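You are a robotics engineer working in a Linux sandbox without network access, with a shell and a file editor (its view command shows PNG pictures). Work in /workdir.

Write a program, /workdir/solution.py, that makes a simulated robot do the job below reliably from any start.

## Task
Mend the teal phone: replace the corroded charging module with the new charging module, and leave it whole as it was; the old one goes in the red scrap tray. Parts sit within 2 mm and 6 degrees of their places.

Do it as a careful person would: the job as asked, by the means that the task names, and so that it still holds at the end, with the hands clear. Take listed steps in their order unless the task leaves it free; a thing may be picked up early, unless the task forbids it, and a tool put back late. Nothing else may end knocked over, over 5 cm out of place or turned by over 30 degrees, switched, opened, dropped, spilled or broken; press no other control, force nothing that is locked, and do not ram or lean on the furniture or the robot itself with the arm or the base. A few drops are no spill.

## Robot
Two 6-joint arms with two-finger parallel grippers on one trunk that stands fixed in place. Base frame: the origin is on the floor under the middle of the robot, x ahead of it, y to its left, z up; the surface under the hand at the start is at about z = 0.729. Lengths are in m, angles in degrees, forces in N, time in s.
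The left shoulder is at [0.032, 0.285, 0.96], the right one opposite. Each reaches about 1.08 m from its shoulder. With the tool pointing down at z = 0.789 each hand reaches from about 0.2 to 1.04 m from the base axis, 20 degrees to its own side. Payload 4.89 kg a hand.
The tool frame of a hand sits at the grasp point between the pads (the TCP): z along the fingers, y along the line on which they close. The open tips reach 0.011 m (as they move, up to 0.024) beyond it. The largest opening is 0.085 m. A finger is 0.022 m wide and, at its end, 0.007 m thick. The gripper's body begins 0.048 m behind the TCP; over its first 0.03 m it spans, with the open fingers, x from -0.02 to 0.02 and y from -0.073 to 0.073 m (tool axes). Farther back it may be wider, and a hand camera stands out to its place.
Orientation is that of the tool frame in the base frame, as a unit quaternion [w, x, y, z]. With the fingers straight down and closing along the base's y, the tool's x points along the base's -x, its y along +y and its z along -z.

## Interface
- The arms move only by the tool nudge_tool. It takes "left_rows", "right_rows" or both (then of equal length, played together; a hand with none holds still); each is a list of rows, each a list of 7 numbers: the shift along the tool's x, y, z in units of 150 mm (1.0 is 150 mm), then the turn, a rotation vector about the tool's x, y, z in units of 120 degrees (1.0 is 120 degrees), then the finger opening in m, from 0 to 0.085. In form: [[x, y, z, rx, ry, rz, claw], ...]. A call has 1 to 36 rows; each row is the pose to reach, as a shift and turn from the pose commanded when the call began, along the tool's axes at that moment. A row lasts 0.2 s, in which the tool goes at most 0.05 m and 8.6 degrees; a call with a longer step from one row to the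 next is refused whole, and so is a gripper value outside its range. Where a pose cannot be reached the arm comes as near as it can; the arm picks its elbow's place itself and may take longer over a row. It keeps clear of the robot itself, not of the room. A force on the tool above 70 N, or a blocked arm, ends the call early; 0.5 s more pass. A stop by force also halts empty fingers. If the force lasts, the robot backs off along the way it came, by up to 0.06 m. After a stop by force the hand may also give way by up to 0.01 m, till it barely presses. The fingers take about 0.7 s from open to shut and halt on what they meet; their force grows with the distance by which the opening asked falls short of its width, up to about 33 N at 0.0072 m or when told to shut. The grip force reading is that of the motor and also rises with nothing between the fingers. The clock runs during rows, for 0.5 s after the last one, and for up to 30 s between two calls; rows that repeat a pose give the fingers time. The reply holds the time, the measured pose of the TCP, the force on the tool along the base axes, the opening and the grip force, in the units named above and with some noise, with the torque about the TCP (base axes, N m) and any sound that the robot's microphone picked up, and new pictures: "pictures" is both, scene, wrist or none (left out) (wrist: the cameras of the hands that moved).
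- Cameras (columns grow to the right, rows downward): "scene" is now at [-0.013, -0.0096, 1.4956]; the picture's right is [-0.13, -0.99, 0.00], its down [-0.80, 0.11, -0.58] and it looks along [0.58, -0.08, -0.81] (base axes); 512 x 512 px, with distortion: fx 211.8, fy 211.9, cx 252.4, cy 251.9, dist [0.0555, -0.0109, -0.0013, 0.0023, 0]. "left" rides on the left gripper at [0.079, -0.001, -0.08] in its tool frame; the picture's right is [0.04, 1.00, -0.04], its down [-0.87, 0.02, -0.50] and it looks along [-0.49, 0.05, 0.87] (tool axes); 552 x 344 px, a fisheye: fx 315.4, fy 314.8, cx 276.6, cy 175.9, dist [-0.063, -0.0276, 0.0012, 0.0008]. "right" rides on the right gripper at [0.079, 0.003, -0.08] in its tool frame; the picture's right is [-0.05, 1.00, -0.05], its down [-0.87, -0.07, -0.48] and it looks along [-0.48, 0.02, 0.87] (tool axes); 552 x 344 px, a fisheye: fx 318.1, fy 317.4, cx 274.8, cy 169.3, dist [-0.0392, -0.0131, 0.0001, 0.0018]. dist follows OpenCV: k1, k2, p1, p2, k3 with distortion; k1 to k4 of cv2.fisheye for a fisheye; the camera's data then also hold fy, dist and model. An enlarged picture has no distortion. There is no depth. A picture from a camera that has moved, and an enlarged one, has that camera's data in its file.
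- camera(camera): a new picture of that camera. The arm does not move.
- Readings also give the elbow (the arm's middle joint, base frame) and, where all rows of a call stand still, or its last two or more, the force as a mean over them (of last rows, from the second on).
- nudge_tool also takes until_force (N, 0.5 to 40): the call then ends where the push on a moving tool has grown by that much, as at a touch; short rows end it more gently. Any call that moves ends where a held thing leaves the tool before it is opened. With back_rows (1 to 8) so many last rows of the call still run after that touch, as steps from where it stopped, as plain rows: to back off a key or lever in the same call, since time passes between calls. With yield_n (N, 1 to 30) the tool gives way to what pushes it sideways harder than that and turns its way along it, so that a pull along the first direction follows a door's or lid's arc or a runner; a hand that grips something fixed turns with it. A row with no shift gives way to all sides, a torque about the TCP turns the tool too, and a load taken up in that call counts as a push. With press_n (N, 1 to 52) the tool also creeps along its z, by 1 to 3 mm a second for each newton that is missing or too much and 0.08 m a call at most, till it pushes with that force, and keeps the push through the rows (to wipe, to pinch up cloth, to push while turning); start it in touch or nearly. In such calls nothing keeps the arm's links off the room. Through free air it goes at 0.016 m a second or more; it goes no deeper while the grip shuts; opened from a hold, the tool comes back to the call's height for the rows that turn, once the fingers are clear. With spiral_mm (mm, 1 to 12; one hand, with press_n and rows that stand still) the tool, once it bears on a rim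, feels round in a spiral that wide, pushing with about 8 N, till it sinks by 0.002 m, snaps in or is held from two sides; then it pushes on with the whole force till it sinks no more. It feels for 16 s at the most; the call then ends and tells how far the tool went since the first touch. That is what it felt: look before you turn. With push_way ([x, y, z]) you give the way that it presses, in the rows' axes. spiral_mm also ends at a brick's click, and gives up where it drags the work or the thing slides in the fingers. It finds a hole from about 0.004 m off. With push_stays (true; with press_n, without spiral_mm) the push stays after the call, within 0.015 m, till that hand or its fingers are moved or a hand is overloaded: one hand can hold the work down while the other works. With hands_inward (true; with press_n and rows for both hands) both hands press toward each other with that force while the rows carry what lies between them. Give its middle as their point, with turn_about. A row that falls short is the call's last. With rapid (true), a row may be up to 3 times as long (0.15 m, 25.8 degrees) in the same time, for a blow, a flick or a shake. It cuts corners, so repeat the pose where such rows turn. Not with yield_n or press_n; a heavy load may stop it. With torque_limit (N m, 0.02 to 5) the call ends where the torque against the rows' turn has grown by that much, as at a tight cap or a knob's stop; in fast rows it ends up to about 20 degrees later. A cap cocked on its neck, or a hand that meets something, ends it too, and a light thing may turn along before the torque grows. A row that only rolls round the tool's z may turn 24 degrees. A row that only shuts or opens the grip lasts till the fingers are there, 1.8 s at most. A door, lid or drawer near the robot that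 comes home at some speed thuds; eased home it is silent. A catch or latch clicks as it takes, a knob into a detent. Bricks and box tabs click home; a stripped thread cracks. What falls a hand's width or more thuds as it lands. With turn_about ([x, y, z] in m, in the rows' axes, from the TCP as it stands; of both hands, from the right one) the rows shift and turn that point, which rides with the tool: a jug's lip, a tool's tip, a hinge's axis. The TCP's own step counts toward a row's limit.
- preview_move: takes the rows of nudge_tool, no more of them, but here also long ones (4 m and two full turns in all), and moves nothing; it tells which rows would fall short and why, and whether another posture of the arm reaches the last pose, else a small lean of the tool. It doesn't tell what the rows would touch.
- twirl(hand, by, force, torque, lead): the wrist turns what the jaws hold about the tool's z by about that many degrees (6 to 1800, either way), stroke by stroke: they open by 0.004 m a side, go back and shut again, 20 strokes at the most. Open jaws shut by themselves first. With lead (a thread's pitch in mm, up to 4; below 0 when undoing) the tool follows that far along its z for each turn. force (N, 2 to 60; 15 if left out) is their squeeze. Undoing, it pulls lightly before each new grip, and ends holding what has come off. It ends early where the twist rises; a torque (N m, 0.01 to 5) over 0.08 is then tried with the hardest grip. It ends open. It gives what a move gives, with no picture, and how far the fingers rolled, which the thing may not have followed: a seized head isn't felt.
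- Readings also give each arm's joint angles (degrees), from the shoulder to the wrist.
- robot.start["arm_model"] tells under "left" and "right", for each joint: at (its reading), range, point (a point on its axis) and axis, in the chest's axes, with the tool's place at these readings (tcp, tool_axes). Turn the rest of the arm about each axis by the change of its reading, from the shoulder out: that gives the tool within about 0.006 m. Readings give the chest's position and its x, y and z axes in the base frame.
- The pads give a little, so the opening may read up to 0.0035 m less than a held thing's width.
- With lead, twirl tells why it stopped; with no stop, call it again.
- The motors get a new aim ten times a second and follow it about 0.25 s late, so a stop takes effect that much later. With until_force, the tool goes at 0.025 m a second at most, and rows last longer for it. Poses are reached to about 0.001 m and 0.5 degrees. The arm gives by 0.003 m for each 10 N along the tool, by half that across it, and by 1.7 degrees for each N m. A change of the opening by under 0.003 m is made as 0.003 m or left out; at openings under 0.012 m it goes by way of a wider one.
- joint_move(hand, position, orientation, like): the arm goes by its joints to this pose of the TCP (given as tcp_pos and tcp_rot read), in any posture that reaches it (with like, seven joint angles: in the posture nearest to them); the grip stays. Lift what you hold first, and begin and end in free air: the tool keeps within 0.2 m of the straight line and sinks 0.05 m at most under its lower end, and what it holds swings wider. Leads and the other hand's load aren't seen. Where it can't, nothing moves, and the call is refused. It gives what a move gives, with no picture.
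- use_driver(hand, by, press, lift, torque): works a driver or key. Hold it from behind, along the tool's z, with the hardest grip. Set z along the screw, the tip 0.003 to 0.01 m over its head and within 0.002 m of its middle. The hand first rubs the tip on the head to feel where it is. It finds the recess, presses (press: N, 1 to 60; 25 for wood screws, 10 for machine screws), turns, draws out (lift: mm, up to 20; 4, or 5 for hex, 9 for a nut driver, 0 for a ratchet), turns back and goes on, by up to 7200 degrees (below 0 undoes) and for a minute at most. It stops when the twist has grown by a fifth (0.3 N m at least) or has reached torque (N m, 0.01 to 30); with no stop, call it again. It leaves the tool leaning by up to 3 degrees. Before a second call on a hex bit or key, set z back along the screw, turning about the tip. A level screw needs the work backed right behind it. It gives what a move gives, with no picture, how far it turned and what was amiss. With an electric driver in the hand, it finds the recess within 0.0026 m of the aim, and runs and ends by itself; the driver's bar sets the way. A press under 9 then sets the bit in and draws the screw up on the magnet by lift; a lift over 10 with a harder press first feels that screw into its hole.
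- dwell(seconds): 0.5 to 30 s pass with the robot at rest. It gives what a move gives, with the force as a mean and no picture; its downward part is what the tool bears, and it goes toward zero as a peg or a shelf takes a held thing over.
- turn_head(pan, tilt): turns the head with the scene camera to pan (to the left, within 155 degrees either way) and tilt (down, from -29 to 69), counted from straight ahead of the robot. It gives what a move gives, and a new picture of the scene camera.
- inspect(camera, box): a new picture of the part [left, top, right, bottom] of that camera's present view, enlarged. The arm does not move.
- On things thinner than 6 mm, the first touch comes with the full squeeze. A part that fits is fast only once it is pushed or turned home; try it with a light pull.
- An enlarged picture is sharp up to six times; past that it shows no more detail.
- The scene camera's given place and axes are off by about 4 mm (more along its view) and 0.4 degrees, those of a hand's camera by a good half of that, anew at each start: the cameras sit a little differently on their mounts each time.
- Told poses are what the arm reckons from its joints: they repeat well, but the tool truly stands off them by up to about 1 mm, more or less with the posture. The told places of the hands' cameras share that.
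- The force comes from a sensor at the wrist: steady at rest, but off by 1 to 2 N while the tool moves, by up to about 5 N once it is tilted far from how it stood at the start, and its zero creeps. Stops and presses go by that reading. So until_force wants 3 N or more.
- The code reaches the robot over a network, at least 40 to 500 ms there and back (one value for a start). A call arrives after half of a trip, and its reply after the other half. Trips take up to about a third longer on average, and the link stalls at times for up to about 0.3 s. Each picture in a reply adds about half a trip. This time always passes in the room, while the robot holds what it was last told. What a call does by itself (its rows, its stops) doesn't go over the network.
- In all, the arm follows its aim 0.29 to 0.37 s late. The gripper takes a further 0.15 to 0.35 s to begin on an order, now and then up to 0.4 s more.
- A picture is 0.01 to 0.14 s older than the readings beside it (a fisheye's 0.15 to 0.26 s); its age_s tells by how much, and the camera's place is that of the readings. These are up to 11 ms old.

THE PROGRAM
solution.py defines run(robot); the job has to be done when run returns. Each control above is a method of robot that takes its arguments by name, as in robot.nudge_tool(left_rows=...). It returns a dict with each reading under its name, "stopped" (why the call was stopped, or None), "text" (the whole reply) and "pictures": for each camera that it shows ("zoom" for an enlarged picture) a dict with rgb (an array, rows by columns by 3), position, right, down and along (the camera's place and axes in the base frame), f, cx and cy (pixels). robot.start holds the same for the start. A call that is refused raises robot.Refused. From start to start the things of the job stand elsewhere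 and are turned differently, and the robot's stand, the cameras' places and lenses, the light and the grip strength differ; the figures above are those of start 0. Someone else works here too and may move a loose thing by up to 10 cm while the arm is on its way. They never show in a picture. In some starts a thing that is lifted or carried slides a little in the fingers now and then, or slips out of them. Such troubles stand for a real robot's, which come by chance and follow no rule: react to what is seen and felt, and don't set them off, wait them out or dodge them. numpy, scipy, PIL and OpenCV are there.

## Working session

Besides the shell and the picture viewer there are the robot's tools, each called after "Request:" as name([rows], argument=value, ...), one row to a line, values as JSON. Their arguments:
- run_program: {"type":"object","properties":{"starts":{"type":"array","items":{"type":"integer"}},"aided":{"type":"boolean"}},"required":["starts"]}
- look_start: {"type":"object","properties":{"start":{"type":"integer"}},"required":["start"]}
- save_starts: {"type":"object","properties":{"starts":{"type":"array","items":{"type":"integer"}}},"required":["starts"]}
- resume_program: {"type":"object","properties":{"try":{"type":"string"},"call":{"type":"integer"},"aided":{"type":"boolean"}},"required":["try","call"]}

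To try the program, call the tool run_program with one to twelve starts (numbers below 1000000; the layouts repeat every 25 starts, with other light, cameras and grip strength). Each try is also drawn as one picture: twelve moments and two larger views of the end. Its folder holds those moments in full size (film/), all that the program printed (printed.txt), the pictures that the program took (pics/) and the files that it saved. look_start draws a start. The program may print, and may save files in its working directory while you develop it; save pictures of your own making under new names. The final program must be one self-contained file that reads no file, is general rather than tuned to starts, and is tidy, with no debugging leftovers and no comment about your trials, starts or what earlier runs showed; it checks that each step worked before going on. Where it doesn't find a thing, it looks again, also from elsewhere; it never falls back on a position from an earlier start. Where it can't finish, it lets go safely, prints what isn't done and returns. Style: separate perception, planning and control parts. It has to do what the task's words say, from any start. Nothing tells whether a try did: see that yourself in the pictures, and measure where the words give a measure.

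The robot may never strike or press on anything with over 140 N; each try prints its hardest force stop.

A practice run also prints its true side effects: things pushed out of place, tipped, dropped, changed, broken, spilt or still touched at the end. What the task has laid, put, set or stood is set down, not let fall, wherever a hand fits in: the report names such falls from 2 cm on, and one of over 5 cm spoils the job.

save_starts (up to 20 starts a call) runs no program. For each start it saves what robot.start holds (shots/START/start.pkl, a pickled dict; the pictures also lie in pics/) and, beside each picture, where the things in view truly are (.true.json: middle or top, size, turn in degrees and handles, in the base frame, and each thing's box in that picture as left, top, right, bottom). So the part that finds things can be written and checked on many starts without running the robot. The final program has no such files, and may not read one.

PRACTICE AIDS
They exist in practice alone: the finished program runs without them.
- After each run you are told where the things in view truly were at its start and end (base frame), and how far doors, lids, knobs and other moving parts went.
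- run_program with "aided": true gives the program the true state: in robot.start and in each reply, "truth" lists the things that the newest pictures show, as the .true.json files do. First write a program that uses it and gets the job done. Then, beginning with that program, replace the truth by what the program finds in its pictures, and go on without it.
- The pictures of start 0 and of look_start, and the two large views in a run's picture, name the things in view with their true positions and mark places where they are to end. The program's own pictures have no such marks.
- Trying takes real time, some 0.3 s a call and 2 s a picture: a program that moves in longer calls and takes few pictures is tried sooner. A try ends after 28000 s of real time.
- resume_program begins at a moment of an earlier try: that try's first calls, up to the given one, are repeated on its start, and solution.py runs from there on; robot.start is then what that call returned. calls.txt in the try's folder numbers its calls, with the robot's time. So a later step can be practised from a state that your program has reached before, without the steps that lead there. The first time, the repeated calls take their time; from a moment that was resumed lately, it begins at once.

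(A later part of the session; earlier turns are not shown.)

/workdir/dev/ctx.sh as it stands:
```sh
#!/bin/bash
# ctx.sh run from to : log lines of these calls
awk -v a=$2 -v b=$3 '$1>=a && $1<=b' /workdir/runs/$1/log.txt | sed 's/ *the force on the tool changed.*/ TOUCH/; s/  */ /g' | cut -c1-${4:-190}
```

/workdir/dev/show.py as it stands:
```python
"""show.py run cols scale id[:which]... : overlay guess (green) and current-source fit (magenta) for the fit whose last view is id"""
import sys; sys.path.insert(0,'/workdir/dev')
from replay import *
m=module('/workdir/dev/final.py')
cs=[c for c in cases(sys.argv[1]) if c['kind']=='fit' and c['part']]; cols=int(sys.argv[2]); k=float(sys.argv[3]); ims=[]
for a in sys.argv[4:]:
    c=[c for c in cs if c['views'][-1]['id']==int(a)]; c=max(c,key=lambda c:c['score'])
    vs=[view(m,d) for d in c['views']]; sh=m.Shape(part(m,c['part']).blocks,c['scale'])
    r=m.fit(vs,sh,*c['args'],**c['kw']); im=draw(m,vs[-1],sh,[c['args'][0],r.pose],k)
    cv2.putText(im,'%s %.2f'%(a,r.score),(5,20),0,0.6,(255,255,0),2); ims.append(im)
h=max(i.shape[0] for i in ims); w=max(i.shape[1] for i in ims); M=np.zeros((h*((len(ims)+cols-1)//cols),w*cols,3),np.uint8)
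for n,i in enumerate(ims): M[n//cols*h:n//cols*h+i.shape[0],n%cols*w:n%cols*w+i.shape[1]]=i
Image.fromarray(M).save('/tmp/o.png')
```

```bash
cd /workdir && grep -h "tray [0-9]" runs/018_start{3,8}/log.txt | cut -c1-150; dev/ctx.sh 018_start3 136 146; echo; dev/ctx.sh 018_start5 23 37
```

```text
 20  42.6   tray 7 score 0.85 (685.8 -197.7 754.5 | -50.0 0.0 0.0) [[0.7, -0.202, 0.756], -52.0]
 82 174.4   tray 18 score 0.25 (701.8 -199.7 754.5 | -50.0 0.0 0.0) [[0.7, -0.202, 0.756], -52.0]
 93 195.8   tray 20 score 0.00 (648.2 -90.5 754.5 | 25.0 0.0 0.0) [[0.7, -0.202, 0.756], -52.0]
 95 200.3   tray 21 score 0.85 (685.8 -197.7 754.5 | -50.0 0.0 0.0) [[0.7, -0.202, 0.756], -52.0]
104 220.8   tray 23 score 0.24 (701.8 -199.7 754.5 | -50.0 0.0 0.0) [[0.7, -0.202, 0.756], -52.0]
115 244.7   tray 25 score 0.00 (530.5 263.1 754.5 | -50.0 0.0 0.0) [[0.7, -0.202, 0.756], -52.0]
117 250.0   tray 26 score 0.85 (685.8 -197.7 754.5 | -50.0 0.0 0.0) [[0.7, -0.202, 0.756], -52.0]
125 271.6   tray 28 score 0.25 (701.8 -199.7 754.5 | -50.0 0.0 0.0) [[0.7, -0.202, 0.756], -52.0]
136 292.8   tray 30 score 0.00 (649.1 -92.6 754.5 | 25.0 0.0 0.0) [[0.7, -0.202, 0.756], -52.0]
138 297.3   tray 31 score 0.85 (685.8 -197.7 754.5 | -50.0 0.0 0.0) [[0.7, -0.202, 0.756], -52.0]
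158 340.1   tray 36 score 0.28 (703.8 -199.7 754.5 | -55.0 0.0 0.0) [[0.7, -0.202, 0.756], -52.0]
160 342.2   tray 37 score 0.38 (699.8 -201.7 754.5 | -50.0 0.0 0.0) [[0.7, -0.202, 0.756], -52.0]
170 360.3   tray 40 score 0.58 (696.5 -199.7 754.5 | -50.0 0.0 0.0) [[0.7, -0.202, 0.756], -52.0]
300 605.2   tray 59 score 0.58 (696.7 -199.6 754.5 | -50.0 0.0 0.0) [[0.7, -0.202, 0.756], -52.0]
 20  41.6   tray 7 score 0.88 (684.5 -274.1 741.5 | -80.0 0.0 0.0) [[0.688, -0.27, 0.741], 99.0]
 81 173.8   tray 18 score 0.25 (688.5 -270.1 741.5 | -80.0 0.0 0.0) [[0.688, -0.27, 0.741], 99.0]
 92 197.9   tray 20 score 0.00 (621.4 -3.4 741.5 | 65.0 0.0 0.0) [[0.688, -0.27, 0.741], 99.0]
 94 203.2   tray 21 score 0.88 (684.5 -274.1 741.5 | -80.0 0.0 0.0) [[0.688, -0.27, 0.741], 99.0]
102 225.3   tray 23 score 0.24 (688.5 -272.1 741.5 | -80.0 0.0 0.0) [[0.688, -0.27, 0.741], 99.0]
113 250.7   tray 25 score 0.88 (684.5 -274.1 741.5 | -80.0 0.0 0.0) [[0.688, -0.27, 0.741], 99.0]
121 270.8   tray 27 score 0.25 (688.5 -270.1 741.5 | -80.0 0.0 0.0) [[0.688, -0.27, 0.741], 99.0]
131 287.9   tray 30 score 0.64 (691.1 -270.4 741.5 | -80.0 0.0 0.0) [[0.688, -0.27, 0.741], 99.0]
333 665.7   tray 62 score 0.65 (691.5 -270.4 741.5 | -80.0 0.0 0.0) [[0.688, -0.27, 0.741], 99.0]
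136 292.8 tray 30 score 0.00 (649.1 -92.6 754.5 | 25.0 0.0 0.0) [[0.7, -0.202, 0.756], -52.0]
137 297.3 mv tip (-156.5 -298.3 284.4 | -8.6 -0.1 -0.0) err [ 0. 0.2 -0.3] w 85.3/85.0 g 0 f [ 0.3 -0.8 -1.3] 
138 297.3 tray 31 score 0.85 (685.8 -197.7 754.5 | -50.0 0.0 0.0) [[0.7, -0.202, 0.756], -52.0]
139 303.4 mv tip (-228.3 -237.4 20.6 | 89.9 -0.1 -0.1) err [-0.77 0.31 0.12] w 38.1/37.6 g 0 f [ 0. -0.8 0.2] 
140 303.4 fit corroded module [32] score 0.94 seat (-179.5 -237.1 -28.3 | -0.3 0.3 0.1) chg (-0.2 -0.1 0.1 | 0.0 0.3 0.1) vs truth [-0.7 -0.05 0.06] yaw 0.4 tilt 0
140 303.4 -grasp corroded module
141 307.0 mv tip (-229.2 -237.3 -18.9 | 89.9 -0.1 -0.1) err [-0.01 0.21 -0.4 ] w 26.0/25.6 g 0 f [-0.2 -1.8 0.1] 
142 309.0 mv F tip (-228.9 -237.4 -26.0 | 89.9 -0.1 -0.1) err [-0.31 0.31 0.1 ] w 26.0/25.6 g 0 f [ 0.4 -0.7 0. ] 
143 310.7 mv tip (-228.9 -237.3 -26.3 | 89.9 -0.1 -0.1) err [-0.31 0.21 0. ] w 17.0/16.6 g 0 f [ 0.2 -0.8 0. ] 
143 310.7 PRINT Trying again: the fingers did not close on the corroded module
143 310.7 -let_go
144 312.1 mv tip (-228.9 -237.3 -26.3 | 89.9 -0.1 -0.1) err [-0.31 0.21 0. ] w 17.0/16.6 g 0 f [ 0.2 -0.7 0. ] 
145 313.5 mv tip (-228.7 -237.4 -6.1 | 89.9 -0.1 -0.2) err [-0.2 0.1 -0.2] w 17.0/16.6 g 0 f [ 0.4 -1.2 -2. ] 
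145 313.5 == scrap corroded module
146 314.6 mv tip (-228.7 -237.5 19.5 | 89.9 -0.1 -0.1) err [-0.2 0.1 -0.28] w 17.0/16.6 g 0 f [ 0.3 -1.2 -0.2] 

 23 45.6 fit back cover [9] score 0.98 seat (-0.0 -0.0 0.1 | 0.0 -0.2 0.1) chg (-0.0 -0.0 0.1 | 0.0 -0.2 0.1) vs truth [-0.23 -0.56 -0.33] yaw -0.2 tilt 0
 23 45.6 -grasp back cover
 24 47.7 mv tip (-0.3 -0.1 17.5 | -0.1 -0.1 -0.0) err [0.26 0.12 0.05] w 67.2/66.9 g 0 f [-0.1 0.2 0.4] 
 25 50.3 mv F tip (-0.4 -0.1 5.3 | -0.1 -0.1 -0.0) err [0.36 0.22 0.25] w 67.2/66.9 g 0 f [0.3 0.1 0.4] 
 26 52.1 mv tip (-0.3 -0.4 3.5 | -0.1 -0.1 -0.1) err [0.26 0.42 0.05] w 59.5/54.9 g 19 f [0.3 0.2 0.5] 
 27 54.2 mv tip (0.2 -0.0 19.8 | -0.1 -0.1 -0.1) err [-0.14 -0.08 -0.25] w 59.5/54.9 g 19 f [-0.3 -0.1 -0.8] heard: pop 
 27 54.2 -carry
 28 57.6 mv tip (-197.7 56.2 18.0 | -0.1 -0.1 -0.1) err [ 0.32 -0.28 -0.31] w 59.5/54.9 g 19 f [ 0.2 0. -0.1] 
 29 57.6 fit back cover [10] score 0.98 seat (-197.5 56.1 14.3 | -0.0 -0.0 0.1) chg (-0.1 -0.5 -0.2 | -0.0 -0.0 0.1) vs truth [-0.51 -0.77 -1.06] yaw -0.2 tilt 0
 29 57.6 slide back cover (-0.1 -0.5 -0.2 | -0.0 -0.0 0.1)
 29 57.6 -lower
 30 58.7 mv tip (-197.6 56.2 17.9 | -0.1 -0.1 -0.1) err [ 0.19 0.24 -0.21] w 59.5/54.9 g 19 f [ 0.1 0.3 -0.5] 
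 31 61.8 mv F tip (-197.0 56.2 -17.3 | -0.1 -0.1 -0.1) err [-0.41 0.04 0. ] w 59.5/54.9 g 19 f [0. 0.4 0. ] d): TOUCH
 31 61.8 rest 6.5
 31 61.8 PRINT Trying again: something lies on the mat where the part was to go
 31 61.8 -let_go
 32 63.0 mv tip (-197.0 56.1 -17.1 | -0.1 -0.1 -0.1) err [-0. 0.1 -0.2] w 59.5/54.9 g 19 f [ 0.2 0.6 -0.3] 
 32 63.0 -carry
 33 65.7 mv tip (-239.6 -56.5 17.8 | -0.1 -0.1 -0.1) err [-0.01 -0.06 0.13] w 59.5/54.9 g 19 f [ 0. 0.9 -0.5] 
 33 65.7 -lower
 34 66.7 mv tip (-239.6 -56.4 17.8 | -0.1 -0.1 -0.1) err [-0.01 -0.16 0.13] w 59.5/54.9 g 18 f [ 0. 0.5 -0.4] 
 35 69.8 mv F tip (-239.4 -56.4 -20.2 | -0.1 -0.1 -0.1) err [-0.21 -0.26 0.36] w 59.5/54.9 g 19 f [ 0.1 -0.1 0.3] 
 36 72.0 mv F tip (-239.5 -56.6 -24.1 | -0.1 0.1 -0.1) err [-0.21 0.04 0. ] w 59.5/54.9 g 19 f [0.1 0.5 0.7] ): TOUCH
 36 72.0 rest -0.3
 37 73.8 mv tip (-239.6 -56.6 -22.4 | -0.1 0.0 -0.1) err [-0.11 0.04 -0.1 ] w 65.9/65.9 g 0 f [ 0. -0.1 0.2] 
```

```bash
cd /workdir && dev/ctx.sh 018_start3 147 153 | grep -v " mv "; echo; dev/ctx.sh 018_start5 108 146 | grep -v search; echo;  dev/ctx.sh 018_start5 221 245 | grep -v " mv \|search"
```

```text
148 319.7 fit corroded module [33] score 0.00 seat (-179.5 -237.1 -28.3 | -0.3 0.0 0.0) chg (0.0 0.0 0.0 | 0.0 0.0 0.0) vs truth(old) [ 44.31 -46.05 0.08] yaw 9.4 tilt 0
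148 319.7 -seek corroded module
150 323.0 search corroded module 34 score 0.71 (454.1 -204.4 742.3 | -5.0 0.0 0.0)
150 323.0 search corroded module 34 score 0.66 (452.2 -208.8 753.0 | 0.0 0.0 0.0)
150 323.0 search corroded module 34 score 0.47 (449.1 -212.7 765.0 | 0.0 0.0 0.0)
150 323.0 search corroded module 34 score 0.27 (447.1 -214.9 774.5 | -5.0 0.0 0.0)
150 323.0 fit corroded module [34] score 0.90 seat (-217.1 -184.4 -29.0 | -10.0 0.4 0.7) chg (-0.1 0.1 -0.9 | 3.7 0.4 0.7) vs truth [-0.7 -0.35 -0.68] yaw -0.3 tilt 0
150 323.0 fit corroded module [34] score 0.90 seat (-217.1 -184.4 -28.9 | -10.0 0.5 0.7) chg (1.7 4.6 -11.5 | -1.3 0.5 0.7) vs truth [-0.71 -0.37 -0.62] yaw -0.3 tilt 0
150 323.0 fit corroded module [34] score 0.63 seat (-221.0 -187.2 -16.7 | -10.7 -0.7 -10.5) chg (1.3 5.1 -11.4 | -2.0 -0.7 -10.5) vs truth [-4.13 -4.1 11.68] yaw -1.1 tilt 0
150 323.0 fit corroded module [34] score 0.48 seat (-224.2 -192.3 -1.7 | -9.9 11.1 0.6) chg (0.7 1.8 -5.8 | 3.7 11.1 0.6) vs truth [-7.08 -9.21 25.83] yaw -0.3 tilt 0
152 327.3 fit corroded module [34, 35] score 0.95 seat (-217.0 -184.3 -29.3 | -10.1 -0.3 0.4) chg (-0.0 0.1 -0.3 | -0.1 -0.7 -0.3) vs truth [-0.67 -0.29 -0.91] yaw -0.4 tilt 0
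152 327.3 -grasp corroded module

108 209.5 mv tip (-45.4 -245.6 20.9 | -105.6 0.1 -0.1) err [0.51 0.41 0.01] w 38.1/37.9 g 0 f [-0.1 0.2 0.2] 
109 209.5 fit corroded module [23] score 0.85 seat (4.5 -245.3 -19.2 | 164.8 -0.1 1.5) chg (0.9 0.1 -1.0 | 0.2 0.1 1.2) vs truth [-0.18 -1.39 -2.34] yaw -0.4 tilt 0
110 213.1 mv tip (-46.4 -245.1 80.9 | -105.6 -0.3 0.0) err [ 0.65 -0.07 0.14] w 85.1/85.0 g 0 f [0.1 0.2 0.4] 
111 213.1 tray 24 score 0.74 (751.2 -343.4 736.8 | 10.0 0.0 0.0) [[0.751, -0.34, 0.738], -171.0]
111 213.1 == put_in new module
111 213.1 -scan_for new module
112 217.1 mv tip (-198.3 -168.0 301.5 | -15.0 -0.1 -0.1) err [ 0. -0.4 0.2] w 85.1/85.0 g 0 f [ 0.2 -0.2 -0.3] 
113 217.1 -seek new module
114 220.7 mv tip (-77.8 -123.3 77.1 | -0.3 0.3 -0.2) err [-0.51 -0.04 0.42] w 85.1/85.0 g 0 f [ 0.2 -0.1 0. ] 
115 220.7 fit new module [26] score 0.89 seat (-43.3 -115.0 -13.3 | -179.5 -0.5 0.1) chg (5.2 0.9 15.1 | 0.3 -0.5 0.1) vs truth [-0.51 -0.77 -0.46] yaw 0.3 tilt 0
115 220.7 fit new module [26] score 0.89 seat (-43.3 -115.0 -13.3 | -179.5 -0.5 0.1) chg (1.2 0.3 4.3 | 0.3 -0.5 0.1) vs truth [-0.53 -0.77 -0.41] yaw 0.3 tilt 0
115 220.7 fit new module [26] score 0.89 seat (-43.3 -115.0 -13.2 | -179.5 -0.6 0.1) chg (-2.6 -0.5 -7.8 | 0.3 -0.6 0.1) vs truth [-0.54 -0.78 -0.36] yaw 0.3 tilt 0
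115 220.7 fit new module [26] score 0.56 seat (-48.3 -115.0 -3.0 | 178.4 13.4 14.2) chg (-1.0 -1.2 -7.2 | -1.8 13.4 14.2) vs truth [-4.74 -2.3 8.93] yaw -3.5 tilt 0
116 224.3 mv tip (-93.1 -115.4 23.5 | 0.3 0.1 -0.2) err [-0.39 0.27 0.31] w 56.0/55.8 g 0 f [0.3 0.2 0.7] 
117 224.3 fit new module [26, 27] score 0.94 seat (-43.2 -114.8 -13.5 | -179.4 -0.1 -0.2) chg (-0.1 -0.1 -0.2 | 0.1 0.3 -0.3) vs truth [-0.47 -0.63 -0.67] yaw 0.4 tilt 0
117 224.3 -grasp new module
118 227.3 mv tip (-93.5 -115.5 -4.2 | 0.3 0.1 -0.2) err [-0.1 0.54 0.21] w 45.1/44.8 g 0 f [0. 0.3 0.4] 
119 229.2 mv F tip (-93.1 -115.5 -11.1 | 0.3 0.1 -0.2) err [-0.5 0.44 0.71] w 45.1/44.8 g 0 f [0.4 0.2 0.8] 
120 230.9 mv tip (-93.0 -115.5 -11.8 | 0.3 0.1 -0.2) err [-0.6 0.44 0.61] w 39.7/34.8 g 19 f [0.5 0.4 0.3] 
121 232.3 mv tip (-93.0 -115.6 -3.6 | 0.3 0.1 -0.2) err [-0.6 0.54 0.41] w 39.7/34.8 g 19 f [0.6 0.1 0. ] 
121 232.3 -carry
122 236.1 mv tip (-253.9 -195.1 15.5 | 89.7 0.3 -0.1) err [ 0.12 -0.06 -0.47] w 39.7/34.8 g 19 f [0.4 0.6 0. ] 
123 236.1 fit new module [28] score 0.93 seat (-203.7 -194.5 12.7 | -90.2 0.4 0.1) chg (-1.0 0.6 -1.0 | -0.3 0.6 0.1) vs truth [-0.9 0.29 -1.45] yaw 0.6 tilt 1
123 236.1 slide new module (-1.0 0.6 -1.0 | -0.3 0.6 0.1)
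123 236.1 -lower
124 237.2 mv tip (-255.1 -195.7 15.2 | 90.3 0.9 0.0) err [ 0.78 -0.26 -0.17] w 39.7/34.8 g 19 f [0.3 0.1 0.2] 
125 240.4 mv F tip (-254.9 -195.9 -21.3 | 90.3 0.9 0.0) err [ 0.58 -0.06 -0.39] w 39.7/34.8 g 19 f [0.1 0.2 0.8] 
126 242.5 mv F tip (-255.2 -196.0 -26.4 | 90.3 0.9 0.0) err [0.78 0.04 0. ] w 39.7/34.8 g 19 f [ 0.6 -0.2 0.8] ): TOUCH
126 242.5 rest -0.7
127 244.2 mv tip (-255.2 -196.0 -25.6 | 90.3 0.9 0.0) err [0.78 0.04 0. ] w 44.8/44.8 g 0 f [0.3 0. 0.3] 
128 245.8 mv tip (-254.7 -195.9 22.0 | 90.3 0.9 0.0) err [ 0.38 -0.16 -0.09] w 44.8/44.8 g 0 f [ 0.5 -0.2 -0.4] 
129 253.3 mv tip (-255.7 -195.1 23.8 | -90.1 -0.1 -0.2) err [ 0.5 -0.1 0.01] w 56.0/55.8 g 0 f [0.5 0. 0.6] 
130 253.3 fit new module [29] score 0.93 seat (-205.1 -196.3 -29.3 | -89.6 -0.7 0.4) chg (1.0 -0.2 -0.2 | 0.0 -0.5 0.6) vs truth [-0.77 -0.9 -1.44] yaw 0.2 tilt 0
130 253.3 -grasp new module
131 256.5 mv tip (-255.9 -195.9 -20.1 | -90.1 -0.1 -0.2) err [ 0.55 -0.32 0.3 ] w 44.8/44.8 g 0 f [0.3 0.3 0.7] 
132 258.4 mv F tip (-255.9 -195.9 -26.0 | -90.1 -0.1 -0.2) err [ 0.55 -0.32 -0.2 ] w 44.8/44.8 g 0 f [ 0.1 -0.1 0.6] 
133 260.2 mv tip (-255.9 -195.9 -26.6 | -90.1 -0.1 -0.2) err [ 0.55 -0.32 -0.4 ] w 39.7/34.8 g 19 f [ 0.3 -0.1 0.4] 
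134 261.5 mv tip (-255.9 -195.8 -18.9 | -90.1 -0.1 -0.2) err [ 0.55 -0.42 -0.1 ] w 39.7/34.8 g 18 f [ 0. -0.2 0.5] 
134 261.5 -carry
135 264.2 mv tip (-145.0 -90.8 15.3 | -42.1 -0.2 -0.2) err [0. 0. 0.] w 33.9/34.8 g 0 f [-0.1 -0.1 0. ] d): the held thing left the tool; the comm
135 264.2 PRINT Trying again: stopped in row 10 (right hand): the held thing left the tool; the commanded pose is now the measured one
135 264.2 -let_go
136 265.9 mv tip (-145.2 -90.9 16.8 | -42.1 -0.1 -0.3) err [ 0.1 0.1 -0. ] w 44.8/44.8 g 0 f [-0.1 -0.4 0.2] 
137 266.8 mv tip (-145.2 -90.9 28.9 | -42.1 -0.2 -0.2) err [ 0.2 0.2 -0.1] w 44.8/44.8 g 0 f [ 0. 0. -0.5] 
137 266.8 == put_in new module
138 269.6 mv tip (-144.4 -91.0 43.3 | -41.6 -0.2 -0.2) err [ 0. 0.3 -0. ] w 56.0/55.8 g 0 f [-0.1 0.1 0. ] 
139 269.6 fit new module [30] score 0.00 seat (-94.1 -90.7 13.3 | -41.6 -0.0 -0.0) chg (0.0 -0.0 0.0 | 0.0 0.0 0.0) vs truth [23.36 35.89 33.11] yaw 9.2 tilt 0
139 269.6 -seek new module
140 273.5 mv tip (-144.2 -90.8 111.8 | 0.1 -0.1 -0.0) err [-0.09 0.09 0.3 ] w 84.8/85.0 g 0 f [0.1 0.1 0.1] 
141 273.5 fit new module [31] score 0.85 seat (-125.3 -119.0 -22.5 | -51.2 1.1 0.8) chg (-1.5 -0.6 5.9 | -1.4 1.1 0.8) vs truth [ 0.06 -0.08 -2.78] yaw -0.4 tilt 0
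141 273.5 fit new module [31] score 0.85 seat (-125.3 -119.0 -22.5 | -51.2 1.2 0.8) chg (1.0 -0.2 -4.9 | -1.4 1.2 0.8) vs truth [ 0.05 -0.07 -2.73] yaw -0.4 tilt 0
141 273.5 fit new module [31] score 0.85 seat (-125.3 -119.0 -22.4 | -51.2 1.2 0.7) chg (4.2 0.1 -17.0 | -1.4 1.2 0.7) vs truth [ 0.02 -0.06 -2.64] yaw -0.4 tilt 0
141 273.5 fit new module [31] score 0.47 seat (-128.1 -115.0 -4.4 | -53.5 5.9 -5.5) chg (2.5 1.6 -8.6 | 1.3 5.9 -5.5) vs truth [-4.12 2.93 14.98] yaw -2.4 tilt 0
142 278.3 mv tip (-175.2 -119.0 24.0 | -51.0 0.1 -0.0) err [-0.13 -0.54 -0.19] w 56.0/55.8 g 0 f [0.2 0.3 0.6] 
143 278.3 fit new module [31, 32] score 0.88 seat (-125.7 -118.8 -20.6 | -51.3 0.5 0.0) chg (-0.5 -0.1 1.9 | -0.1 -0.6 -0.7) vs truth [-0.39 0.05 -0.76] yaw -0.5 tilt 0
143 278.3 -grasp new module
144 281.5 mv tip (-176.0 -118.9 -10.8 | -51.0 0.1 -0.0) err [-0.03 0.17 -0.23] w 44.8/44.8 g 0 f [0. 0.2 0.7] 
145 283.5 mv F tip (-175.8 -118.8 -16.9 | -51.0 0.1 -0.0) err [-0.13 0.07 -0.53] w 44.8/44.8 g 0 f [0.1 0. 0.8] 
146 285.0 mv tip (-175.9 -118.9 -17.6 | -51.5 0.1 -0.0) err [-0.13 0.17 -0.63] w 39.7/34.8 g 19 f [ 0. -0.6 3.2] 

222 412.2 fit battery [41] score 0.94 seat (-148.5 130.7 -29.6 | -0.0 -0.1 0.1) chg (-0.1 0.4 0.3 | -0.0 0.1 -0.0) vs truth [-0.02 -0.35 -0.19] yaw -0.2 tilt 0
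222 412.2 -grasp battery
225 418.7 PRINT Trying again: the fingers did not close on the battery
225 418.7 -let_go
227 421.4 == put_in battery
230 427.1 fit battery [42] score 0.00 seat (-148.5 130.7 -29.6 | -0.0 0.0 0.0) chg (0.0 0.0 0.0 | 0.0 0.0 0.0) vs truth [ 16.98 -70.36 -0.19] yaw -2.2 tilt 0
230 427.1 -seek battery
232 430.0 fit battery [43] score 0.11 seat (-156.9 192.0 -29.7 | -80.4 -1.4 -5.7) chg (-1.5 1.2 -0.2 | 4.4 -1.4 -5.7) vs truth [ -7.06 -13.49 -0.24] yaw -82.6 tilt 0
232 430.0 fit battery [43] score 0.27 seat (-152.0 191.7 -26.8 | -88.2 -0.2 -0.3) chg (-7.7 -0.4 -8.1 | 1.6 -0.2 -0.3) vs truth [ -2.05 -12.32 2.61] yaw -90.4 tilt 0
232 430.0 fit battery [43] score 0.27 seat (-149.5 177.0 -6.6 | -88.1 -4.2 -0.3) chg (0.2 0.5 -0.1 | 1.7 -4.2 -0.3) vs truth [ 4.19 -26.12 22.86] yaw -90.3 tilt 0
232 430.0 fit battery [43] score 0.36 seat (-150.1 178.2 -4.5 | 1.9 0.4 2.3) chg (0.5 5.1 -7.6 | -3.3 0.4 2.3) vs truth [ 3.22 -24.76 24.95] yaw -0.3 tilt 0
234 433.6 fit battery [43, 44] score 0.20 seat (-149.3 181.5 -8.3 | 4.6 6.1 6.7) chg (0.9 3.1 -4.0 | 2.4 5.9 4.4) vs truth [ 2.69 -21.2 21.12] yaw 2.1 tilt 0
234 433.6 -scan_for battery
242 444.2 -seek battery
244 450.0 fit battery [49] score 0.90 seat (-147.0 202.8 -29.3 | 1.7 0.4 0.4) chg (-0.6 0.1 0.2 | -3.5 0.4 0.4) vs truth [-0.05 -0.31 0.06] yaw -0.5 tilt 0
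244 450.0 fit battery [49] score 0.90 seat (-147.0 202.7 -29.3 | 1.7 0.4 0.3) chg (0.7 4.4 -10.6 | 1.5 0.4 0.3) vs truth [-0.04 -0.33 0.12] yaw -0.5 tilt 0
244 450.0 fit battery [49] score 0.46 seat (-148.1 194.2 -16.2 | 4.6 6.3 9.3) chg (1.2 1.8 -9.7 | 4.4 6.3 9.3) vs truth [ 0.55 -8.48 13.29] yaw 1.9 tilt 0
244 450.0 fit battery [49] score 0.35 seat (-150.0 189.4 -3.0 | 2.0 0.9 -2.6) chg (-0.4 1.2 -6.1 | -3.2 0.9 -2.6) vs truth [ 0.53 -14.17 26.44] yaw -0.2 tilt 0
```

```bash
cd /workdir && dev/ctx.sh 018_start8 132 190 | grep -v search | awk '!(/ fit / && $0 ~ /score 0\.[0-5]/)' | awk '{k=$1 $3; if ($3=="fit" && ++n[k]>2) next; print}' | cut -c1-170; echo;  dev/ctx.sh 018_start8 208 225 | grep -v " mv \|search"
```

```text
132 291.4 mv tip (-153.6 -215.3 296.7 | -14.0 0.2 0.2) err [0.6 0.2 0. ] w 85.0/85.0 g 0 f [0.2 0.1 0. ] 
133 291.4 -seek new module
134 295.3 mv tip (-106.7 -94.9 76.8 | -0.1 -0.1 -0.2) err [ 0.35 -0.24 -0.02] w 85.0/85.0 g 0 f [ 0.4 -0.3 0.3] 
135 295.3 fit new module [32] score 0.98 seat (-54.4 -90.1 -13.4 | -13.4 0.6 0.2) chg (-7.6 -2.0 15.8 | 0.6 0.6 0.2) vs truth [ 0.8 -0.07 1.44] yaw -0.4 tilt 0
135 295.3 fit new module [32] score 0.98 seat (-54.4 -90.1 -13.3 | -13.4 0.7 0.2) chg (-2.2 -0.6 4.8 | 0.6 0.7 0.2) vs truth [ 0.77 -0.08 1.5 ] yaw -0.4 tilt 0
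136 299.2 mv tip (-106.8 -89.9 24.3 | -13.5 0.1 -0.2) err [ 0.85 -0.16 0.33] w 56.9/56.9 g 0 f [ 0.2 -0.1 0.3] 
137 299.2 fit new module [32, 33] score 0.98 seat (-54.2 -90.0 -13.9 | -13.4 0.2 0.0) chg (0.3 0.2 -0.6 | -0.0 -0.5 -0.0) vs truth [1.03 0.08 1. ] yaw -0.4 tilt 0
137 299.2 -grasp new module
138 302.4 mv tip (-106.4 -89.7 -3.8 | -13.5 0.1 -0.2) err [ 0.59 -0.16 -0.49] w 46.1/45.9 g 0 f [0.3 0.5 0.3] 
139 304.4 mv F tip (-106.4 -89.8 -9.7 | -13.5 0.1 -0.2) err [ 0.59 -0.06 0. ] w 46.1/45.9 g 0 f [ 0.2 -0.6 0. ] ): TOUCH
140 306.3 mv tip (-106.4 -89.8 -10.0 | -13.5 0.1 -0.2) err [ 0.59 -0.06 -0.6 ] w 40.0/39.9 g 1 f [0. 0. 1.8] 
141 308.1 mv tip (-106.4 -89.5 -11.5 | -13.5 0.1 -0.2) err [ 0.59 -0.36 0.3 ] w 35.3/35.9 g 0 f [-0.6 -0.2 0.1] 
141 308.1 PRINT Trying again: the fingers did not close on the new module
141 308.1 -let_go
142 309.6 mv tip (-106.4 -89.5 -11.5 | -13.5 0.1 -0.2) err [ 0.59 -0.36 0.3 ] w 35.3/35.9 g 0 f [-0.4 -0.2 0.1] 
143 311.1 mv tip (-106.8 -89.5 8.8 | -13.5 0.1 -0.2) err [ 0.4 0. -0.3] w 35.3/35.9 g 0 f [ 0. 0.1 -0.8] 
143 311.1 == put_in new module
144 312.1 mv tip (-107.0 -89.7 20.9 | -13.5 0.0 -0.2) err [0.6 0.3 0.23] w 35.3/35.9 g 0 f [-0.3 -0.2 -0.5] 
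145 316.0 mv tip (-106.3 -89.7 21.3 | 76.5 0.4 0.1) err [ 0.49 -0.26 0.33] w 39.2/38.5 g 0 f [-0.3 0.7 0.1] 
146 316.0 fit new module [34] score 0.85 seat (-55.7 -92.3 -14.0 | -9.4 0.3 -3.5) chg (-0.9 -2.6 -0.2 | 4.0 0.3 -3.5) vs truth [ 0.11 -0.33 0.83] yaw -0.4 tilt 0
146 316.0 -grasp new module
147 319.3 mv tip (-107.9 -92.1 -5.2 | 80.4 3.6 0.5) err [0.5 0.11 0.13] w 25.9/26.5 g 0 f [-0.3 0.6 -0.2] 
148 321.3 mv F tip (-107.6 -92.2 -11.6 | 80.4 3.6 0.5) err [ 0.2 -0.3 -0.06] w 25.9/26.5 g 0 f [0.3 0.6 0.9] 
149 323.2 mv tip (-107.3 -92.2 -11.0 | 80.3 3.6 0.1) err [ 0.1 -0.3 -0.76] w 22.7/17.5 g 18 f [2.9 0.1 2.1] 
150 324.6 mv tip (-107.6 -92.2 -3.6 | 80.4 3.6 0.3) err [ 0.3 -0.2 -0.16] w 22.7/17.5 g 18 f [-0.2 0. -1.2] 
150 324.6 -carry
151 326.1 mv tip (-107.6 -92.3 16.5 | 80.5 0.4 -0.1) err [ 0.21 -0.1 0.2 ] w 22.7/17.5 g 18 f [-0.2 0. -0.3] 
152 328.6 mv tip (-51.8 0.5 16.3 | 89.5 0.2 0.0) err [ 0.11 -0.25 0.4 ] w 22.7/17.5 g 18 f [ 0.1 -0.2 -0.4] 
153 328.6 fit new module [35] score 0.61 seat (-0.1 5.1 9.1 | -0.6 1.0 8.3) chg (0.0 1.7 -4.4 | -0.6 0.8 0.4) vs truth [ 0.34 5.73 -5.04] yaw -0.8 tilt 15
153 328.6 slide new module (0.0 4.9 -4.2 | -0.4 0.8 8.4)
153 328.6 PRINT Trying again: the new module has tipped in the fingers
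153 328.6 -let_go
154 330.6 mv tip (-52.0 0.4 15.5 | 89.5 0.2 0.0) err [0.2 0.1 0.8] w 22.7/17.5 g 19 f [ 0.3 -0.3 0.1] 
154 330.6 -carry
155 332.0 mv tip (-52.6 0.8 21.2 | 89.5 8.6 -0.8) err [0.7 0.01 0.37] w 22.7/17.5 g 18 f [ 0.2 0.1 -0.7] 
156 335.9 mv tip (-143.1 245.9 20.5 | 89.9 8.8 -0.7) err [ 0.17 -0.6 1.07] w 22.7/17.5 g 18 f [ 0. 0.3 -0.4] 
156 335.9 -lower
157 336.9 mv tip (-143.1 245.8 20.5 | 89.9 8.8 -0.7) err [ 0.17 -0.5 1.07] w 22.7/17.5 g 18 f [-0.3 0.2 -0.4] 
158 340.4 mv F tip (-143.1 246.0 -18.5 | 89.9 8.8 -0.7) err [ 0.17 -0.7 1.12] w 22.3/17.5 g 18 f [-0.1 0.7 -0.8] 
159 342.9 mv F tip (-142.8 245.7 -23.7 | 89.9 8.8 -0.7) err [-0.13 -0.4 0. ] w 22.3/17.5 g 18 f [-0.4 0.5 0.5] ): TOUCH
159 342.9 rest -2.3
160 344.5 mv tip (-142.8 245.7 -23.5 | 89.9 8.8 -0.7) err [-0.13 -0.4 0. ] w 26.3/26.5 g 0 f [-0.3 0.7 -0.1] 
161 346.2 mv tip (-143.4 245.1 20.9 | 89.9 8.8 -0.7) err [ 0.27 0.3 -0.17] w 26.3/26.5 g 0 f [ 0.1 0.5 -1.1] 
161 346.2 == put_in new module
162 351.2 mv tip (-142.7 250.2 24.8 | -0.2 0.1 -0.5) err [-0.01 -0.16 0.03] w 57.6/56.9 g 0 f [ 0.3 0.5 -0.4] 
163 351.2 -seek new module
164 354.5 mv tip (-142.9 250.1 67.0 | -0.2 0.1 -0.5) err [ 0.14 -0.08 0.21] w 85.3/85.0 g 0 f [ 0.1 0.1 -0.6] 
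165 354.5 fit new module [37] score 0.97 seat (-92.1 244.6 -28.2 | -0.1 1.2 -0.2) chg (0.0 0.5 1.1 | -1.1 1.2 -0.2) vs truth [ 0.31 -0.35 2.6 ] yaw -0.1 tilt 0
165 354.5 fit new module [37] score 0.97 seat (-92.1 244.6 -28.1 | -0.1 1.2 -0.1) chg (5.2 -0.9 -10.0 | -1.1 1.2 -0.1) vs truth [ 0.27 -0.35 2.68] yaw -0.1 tilt 0
166 358.5 mv tip (-143.9 244.7 24.2 | -0.2 0.1 -0.5) err [ 0.51 -0.08 0.53] w 57.2/56.9 g 0 f [ 0. 0. -0.5] 
167 358.5 fit new module [37, 38] score 0.93 seat (-91.7 244.7 -29.4 | -0.1 0.4 0.0) chg (0.4 0.1 -1.2 | 0.0 -0.8 0.2) vs truth [ 0.72 -0.12 1.47] yaw -0.1 tilt 0
167 358.5 -grasp new module
168 362.0 mv tip (-143.7 244.8 -19.9 | -0.2 0.1 -0.5) err [ 0.42 -0.11 0.2 ] w 46.4/45.9 g 0 f [-0.3 0.4 0.2] 
169 364.1 mv F tip (-143.7 245.0 -26.6 | -0.2 0.1 -0.5) err [ 0.42 -0.31 0.5 ] w 46.4/45.9 g 0 f [ 0.1 0.5 -0.2] 
170 365.9 mv tip (-143.7 245.0 -27.3 | -0.2 0.1 -0.5) err [ 0.42 -0.31 0.3 ] w 40.7/35.9 g 18 f [-0.1 0.3 -0.1] 
171 367.4 mv tip (-143.6 244.7 -19.2 | -0.2 0.1 -0.5) err [ 0.32 -0.11 0.2 ] w 40.7/35.9 g 19 f [ 0.1 0.6 -0.4] 
171 367.4 -carry
172 371.4 mv tip (-52.4 0.6 16.0 | -0.2 0.1 -0.7) err [ 0.53 -0.38 -0.21] w 40.7/35.9 g 18 f [-0.1 0.5 -0.1] 
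173 371.4 fit new module [39] score 0.93 seat (0.5 1.0 12.7 | -0.2 -0.6 -0.2) chg (1.0 0.5 -1.2 | -0.1 -0.6 -0.0) vs truth [ 2.07 -0.45 -0.35] yaw -0.2 tilt 0
173 371.4 slide new module (1.0 0.5 -1.2 | -0.1 -0.6 -0.0)
173 371.4 -lower
174 372.9 mv tip (-53.4 -0.1 15.9 | -0.2 0.5 -0.6) err [ 0.55 -0.19 -0.11] w 40.7/35.9 g 18 f [0.1 0.6 0.3] 
175 374.6 mv F tip (-53.7 -0.2 8.9 | -0.2 0.5 -0.6) err [ 0.75 0.01 -0.4 ] w 40.7/35.9 g 19 f [ 0.1 0.2 -0.2] 
176 377.0 mv F tip (-53.2 -0.4 3.6 | -0.2 0.5 -0.6) err [0.25 0.11 0. ] w 40.7/35.9 g 17 f [-0.4 -0.4 1.2] ): TOUCH
176 377.0 rest -0.9
177 378.9 mv tip (-53.2 -0.4 4.4 | -0.2 0.5 -0.6) err [0.25 0.11 0. ] w 46.1/45.9 g 0 f [ 0.3 -0.2 0. ] 
178 380.1 mv tip (-53.5 -0.4 22.3 | -0.2 0.5 -0.6) err [0.55 0.11 0.33] w 46.1/45.9 g 0 f [-0.2 0.4 -0.4] 
179 382.8 mv tip (-52.0 0.5 30.7 | -0.2 0.0 -0.2) err [ 0.2 -0.6 -0.11] w 57.2/56.9 g 0 f [ 0.4 0.4 -0.2] 
180 382.8 fit new module [40] score 0.97 seat (-1.4 0.1 1.3 | -0.4 0.3 -0.2) chg (-1.2 0.2 1.0 | -0.2 0.5 -0.0) vs truth [ 0.38 -0.8 1.2 ] yaw -0.4 tilt 0
180 382.8 PRINT Trying again: the new module does not lie in its seat
180 382.8 -let_go
180 382.8 == put_in new module
181 384.9 mv tip (-53.1 0.8 31.7 | -0.2 0.0 -0.2) err [ 0.17 -0.76 -0.08] w 57.2/56.9 g 0 f [ 0.5 0.8 -0.9] 
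182 384.9 fit new module [41] score 0.96 seat (-1.4 0.1 1.4 | -0.3 0.2 -0.2) chg (0.0 0.0 0.1 | 0.0 0.2 -0.2) vs truth [ 0.38 -0.75 1.28] yaw -0.4 tilt 0
182 384.9 -grasp new module
183 387.7 mv tip (-53.1 0.9 11.1 | -0.6 0.0 -0.2) err [ 0.27 -0.81 -0.1 ] w 46.1/45.9 g 0 f [ 0.1 0.9 -0.2] 
184 389.8 mv F tip (-53.3 0.7 4.0 | -0.6 0.0 -0.2) err [ 0.37 -0.61 0.6 ] w 46.1/45.9 g 0 f [0. 0.8 0. ] 
185 391.6 mv tip (-53.3 0.0 3.7 | -0.5 0.0 -0.2) err [0.27 0.09 0.1 ] w 40.7/35.9 g 18 f [ 0.4 0.2 -0.2] 
186 393.1 mv tip (-53.1 0.1 11.9 | -0.5 0.0 -0.2) err [ 0.07 -0.01 -0.1 ] w 40.7/35.9 g 18 f [ 0.6 0.3 -0.7] 
186 393.1 -carry
187 394.8 mv tip (-51.8 0.6 15.7 | -0.1 0.0 -0.3) err [-0.02 -0.78 0.3 ] w 40.7/35.9 g 18 f [-0.1 0.1 -0.4] 
188 394.8 fit new module [42] score 0.95 seat (1.1 0.9 12.2 | -0.0 -0.7 0.2) chg (0.9 0.2 -1.2 | -0.1 -0.7 0.3) vs truth [ 1.66 -0.3 0.13] yaw -0.1 tilt 0
188 394.8 slide new module (0.9 0.2 -1.2 | -0.1 -0.7 0.3)
188 394.8 -lower
189 396.2 mv tip (-53.6 -0.5 15.6 | -0.1 0.7 -0.7) err [0.66 0.25 0.4 ] w 40.7/35.9 g 18 f [ 0.5 0.3 -0.4] 
190 397.9 mv F tip (-53.7 -0.5 8.5 | -0.1 0.7 -0.7) err [0.76 0.25 0.24] w 40.7/35.9 g 18 f [ 0.2 0.7 -0.5] 

209 431.9 fit link strip [44] score 0.98 seat (-346.5 -73.6 -30.4 | -0.0 -0.2 -0.0) chg (-0.1 -0.1 -0.2 | -0.1 -0.2 -0.1) vs truth [1.17 0.64 0. ] yaw -0.0 tilt 0
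209 431.9 -grasp link strip
212 438.8 PRINT Trying again: the fingers did not close on the link strip
212 438.8 -let_go
214 441.7 == put_in link strip
217 445.8 fit link strip [45] score 0.00 seat (-346.5 -73.6 -30.4 | -0.0 0.0 0.0) chg (0.0 0.0 0.0 | -0.0 0.0 0.0) vs truth(old) [28.16 60.64 0. ] yaw 1.0 tilt 0
217 445.8 -seek link strip
219 449.3 fit link strip [46] score 0.43 seat (-387.6 -121.8 -31.3 | 178.6 1.1 -2.0) chg (0.7 1.0 -2.0 | 2.6 1.1 -2.0) vs truth [-0.08 4.08 -0.86] yaw 179.6 tilt 0
219 449.3 fit link strip [46] score 0.79 seat (-387.9 -125.4 -28.9 | 179.7 4.9 -0.0) chg (-1.7 4.2 -10.8 | -1.3 4.9 -0.0) vs truth [0.79 0.4 1.51] yaw -179.3 tilt 0
219 449.3 fit link strip [46] score 0.53 seat (-399.2 -122.7 -15.1 | 0.8 -7.5 13.6) chg (2.4 -5.3 -9.4 | 4.8 -7.5 13.6) vs truth [-10.9 1.22 15.51] yaw 2.6 tilt 0
219 449.3 fit link strip [46] score 0.36 seat (-393.5 -115.6 -1.0 | 179.2 3.1 2.6) chg (-0.1 1.7 -5.3 | 3.2 3.1 2.6) vs truth [-7.14 8.41 29.41] yaw -179.9 tilt 0
221 453.7 fit link strip [46, 47] score 0.91 seat (-387.8 -125.9 -30.6 | 178.4 0.5 0.3) chg (0.1 0.5 -1.7 | -1.3 -4.3 0.4) vs truth [ 0.72 -0.12 -0.18] yaw 179.4 tilt 0
221 453.7 -grasp link strip
225 462.6 -carry
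```

```bash
cd /workdir && python3 dev/show.py runs/018_start8 3 1.0 32 33 34 35 39 40
```

```text
(no output)
```

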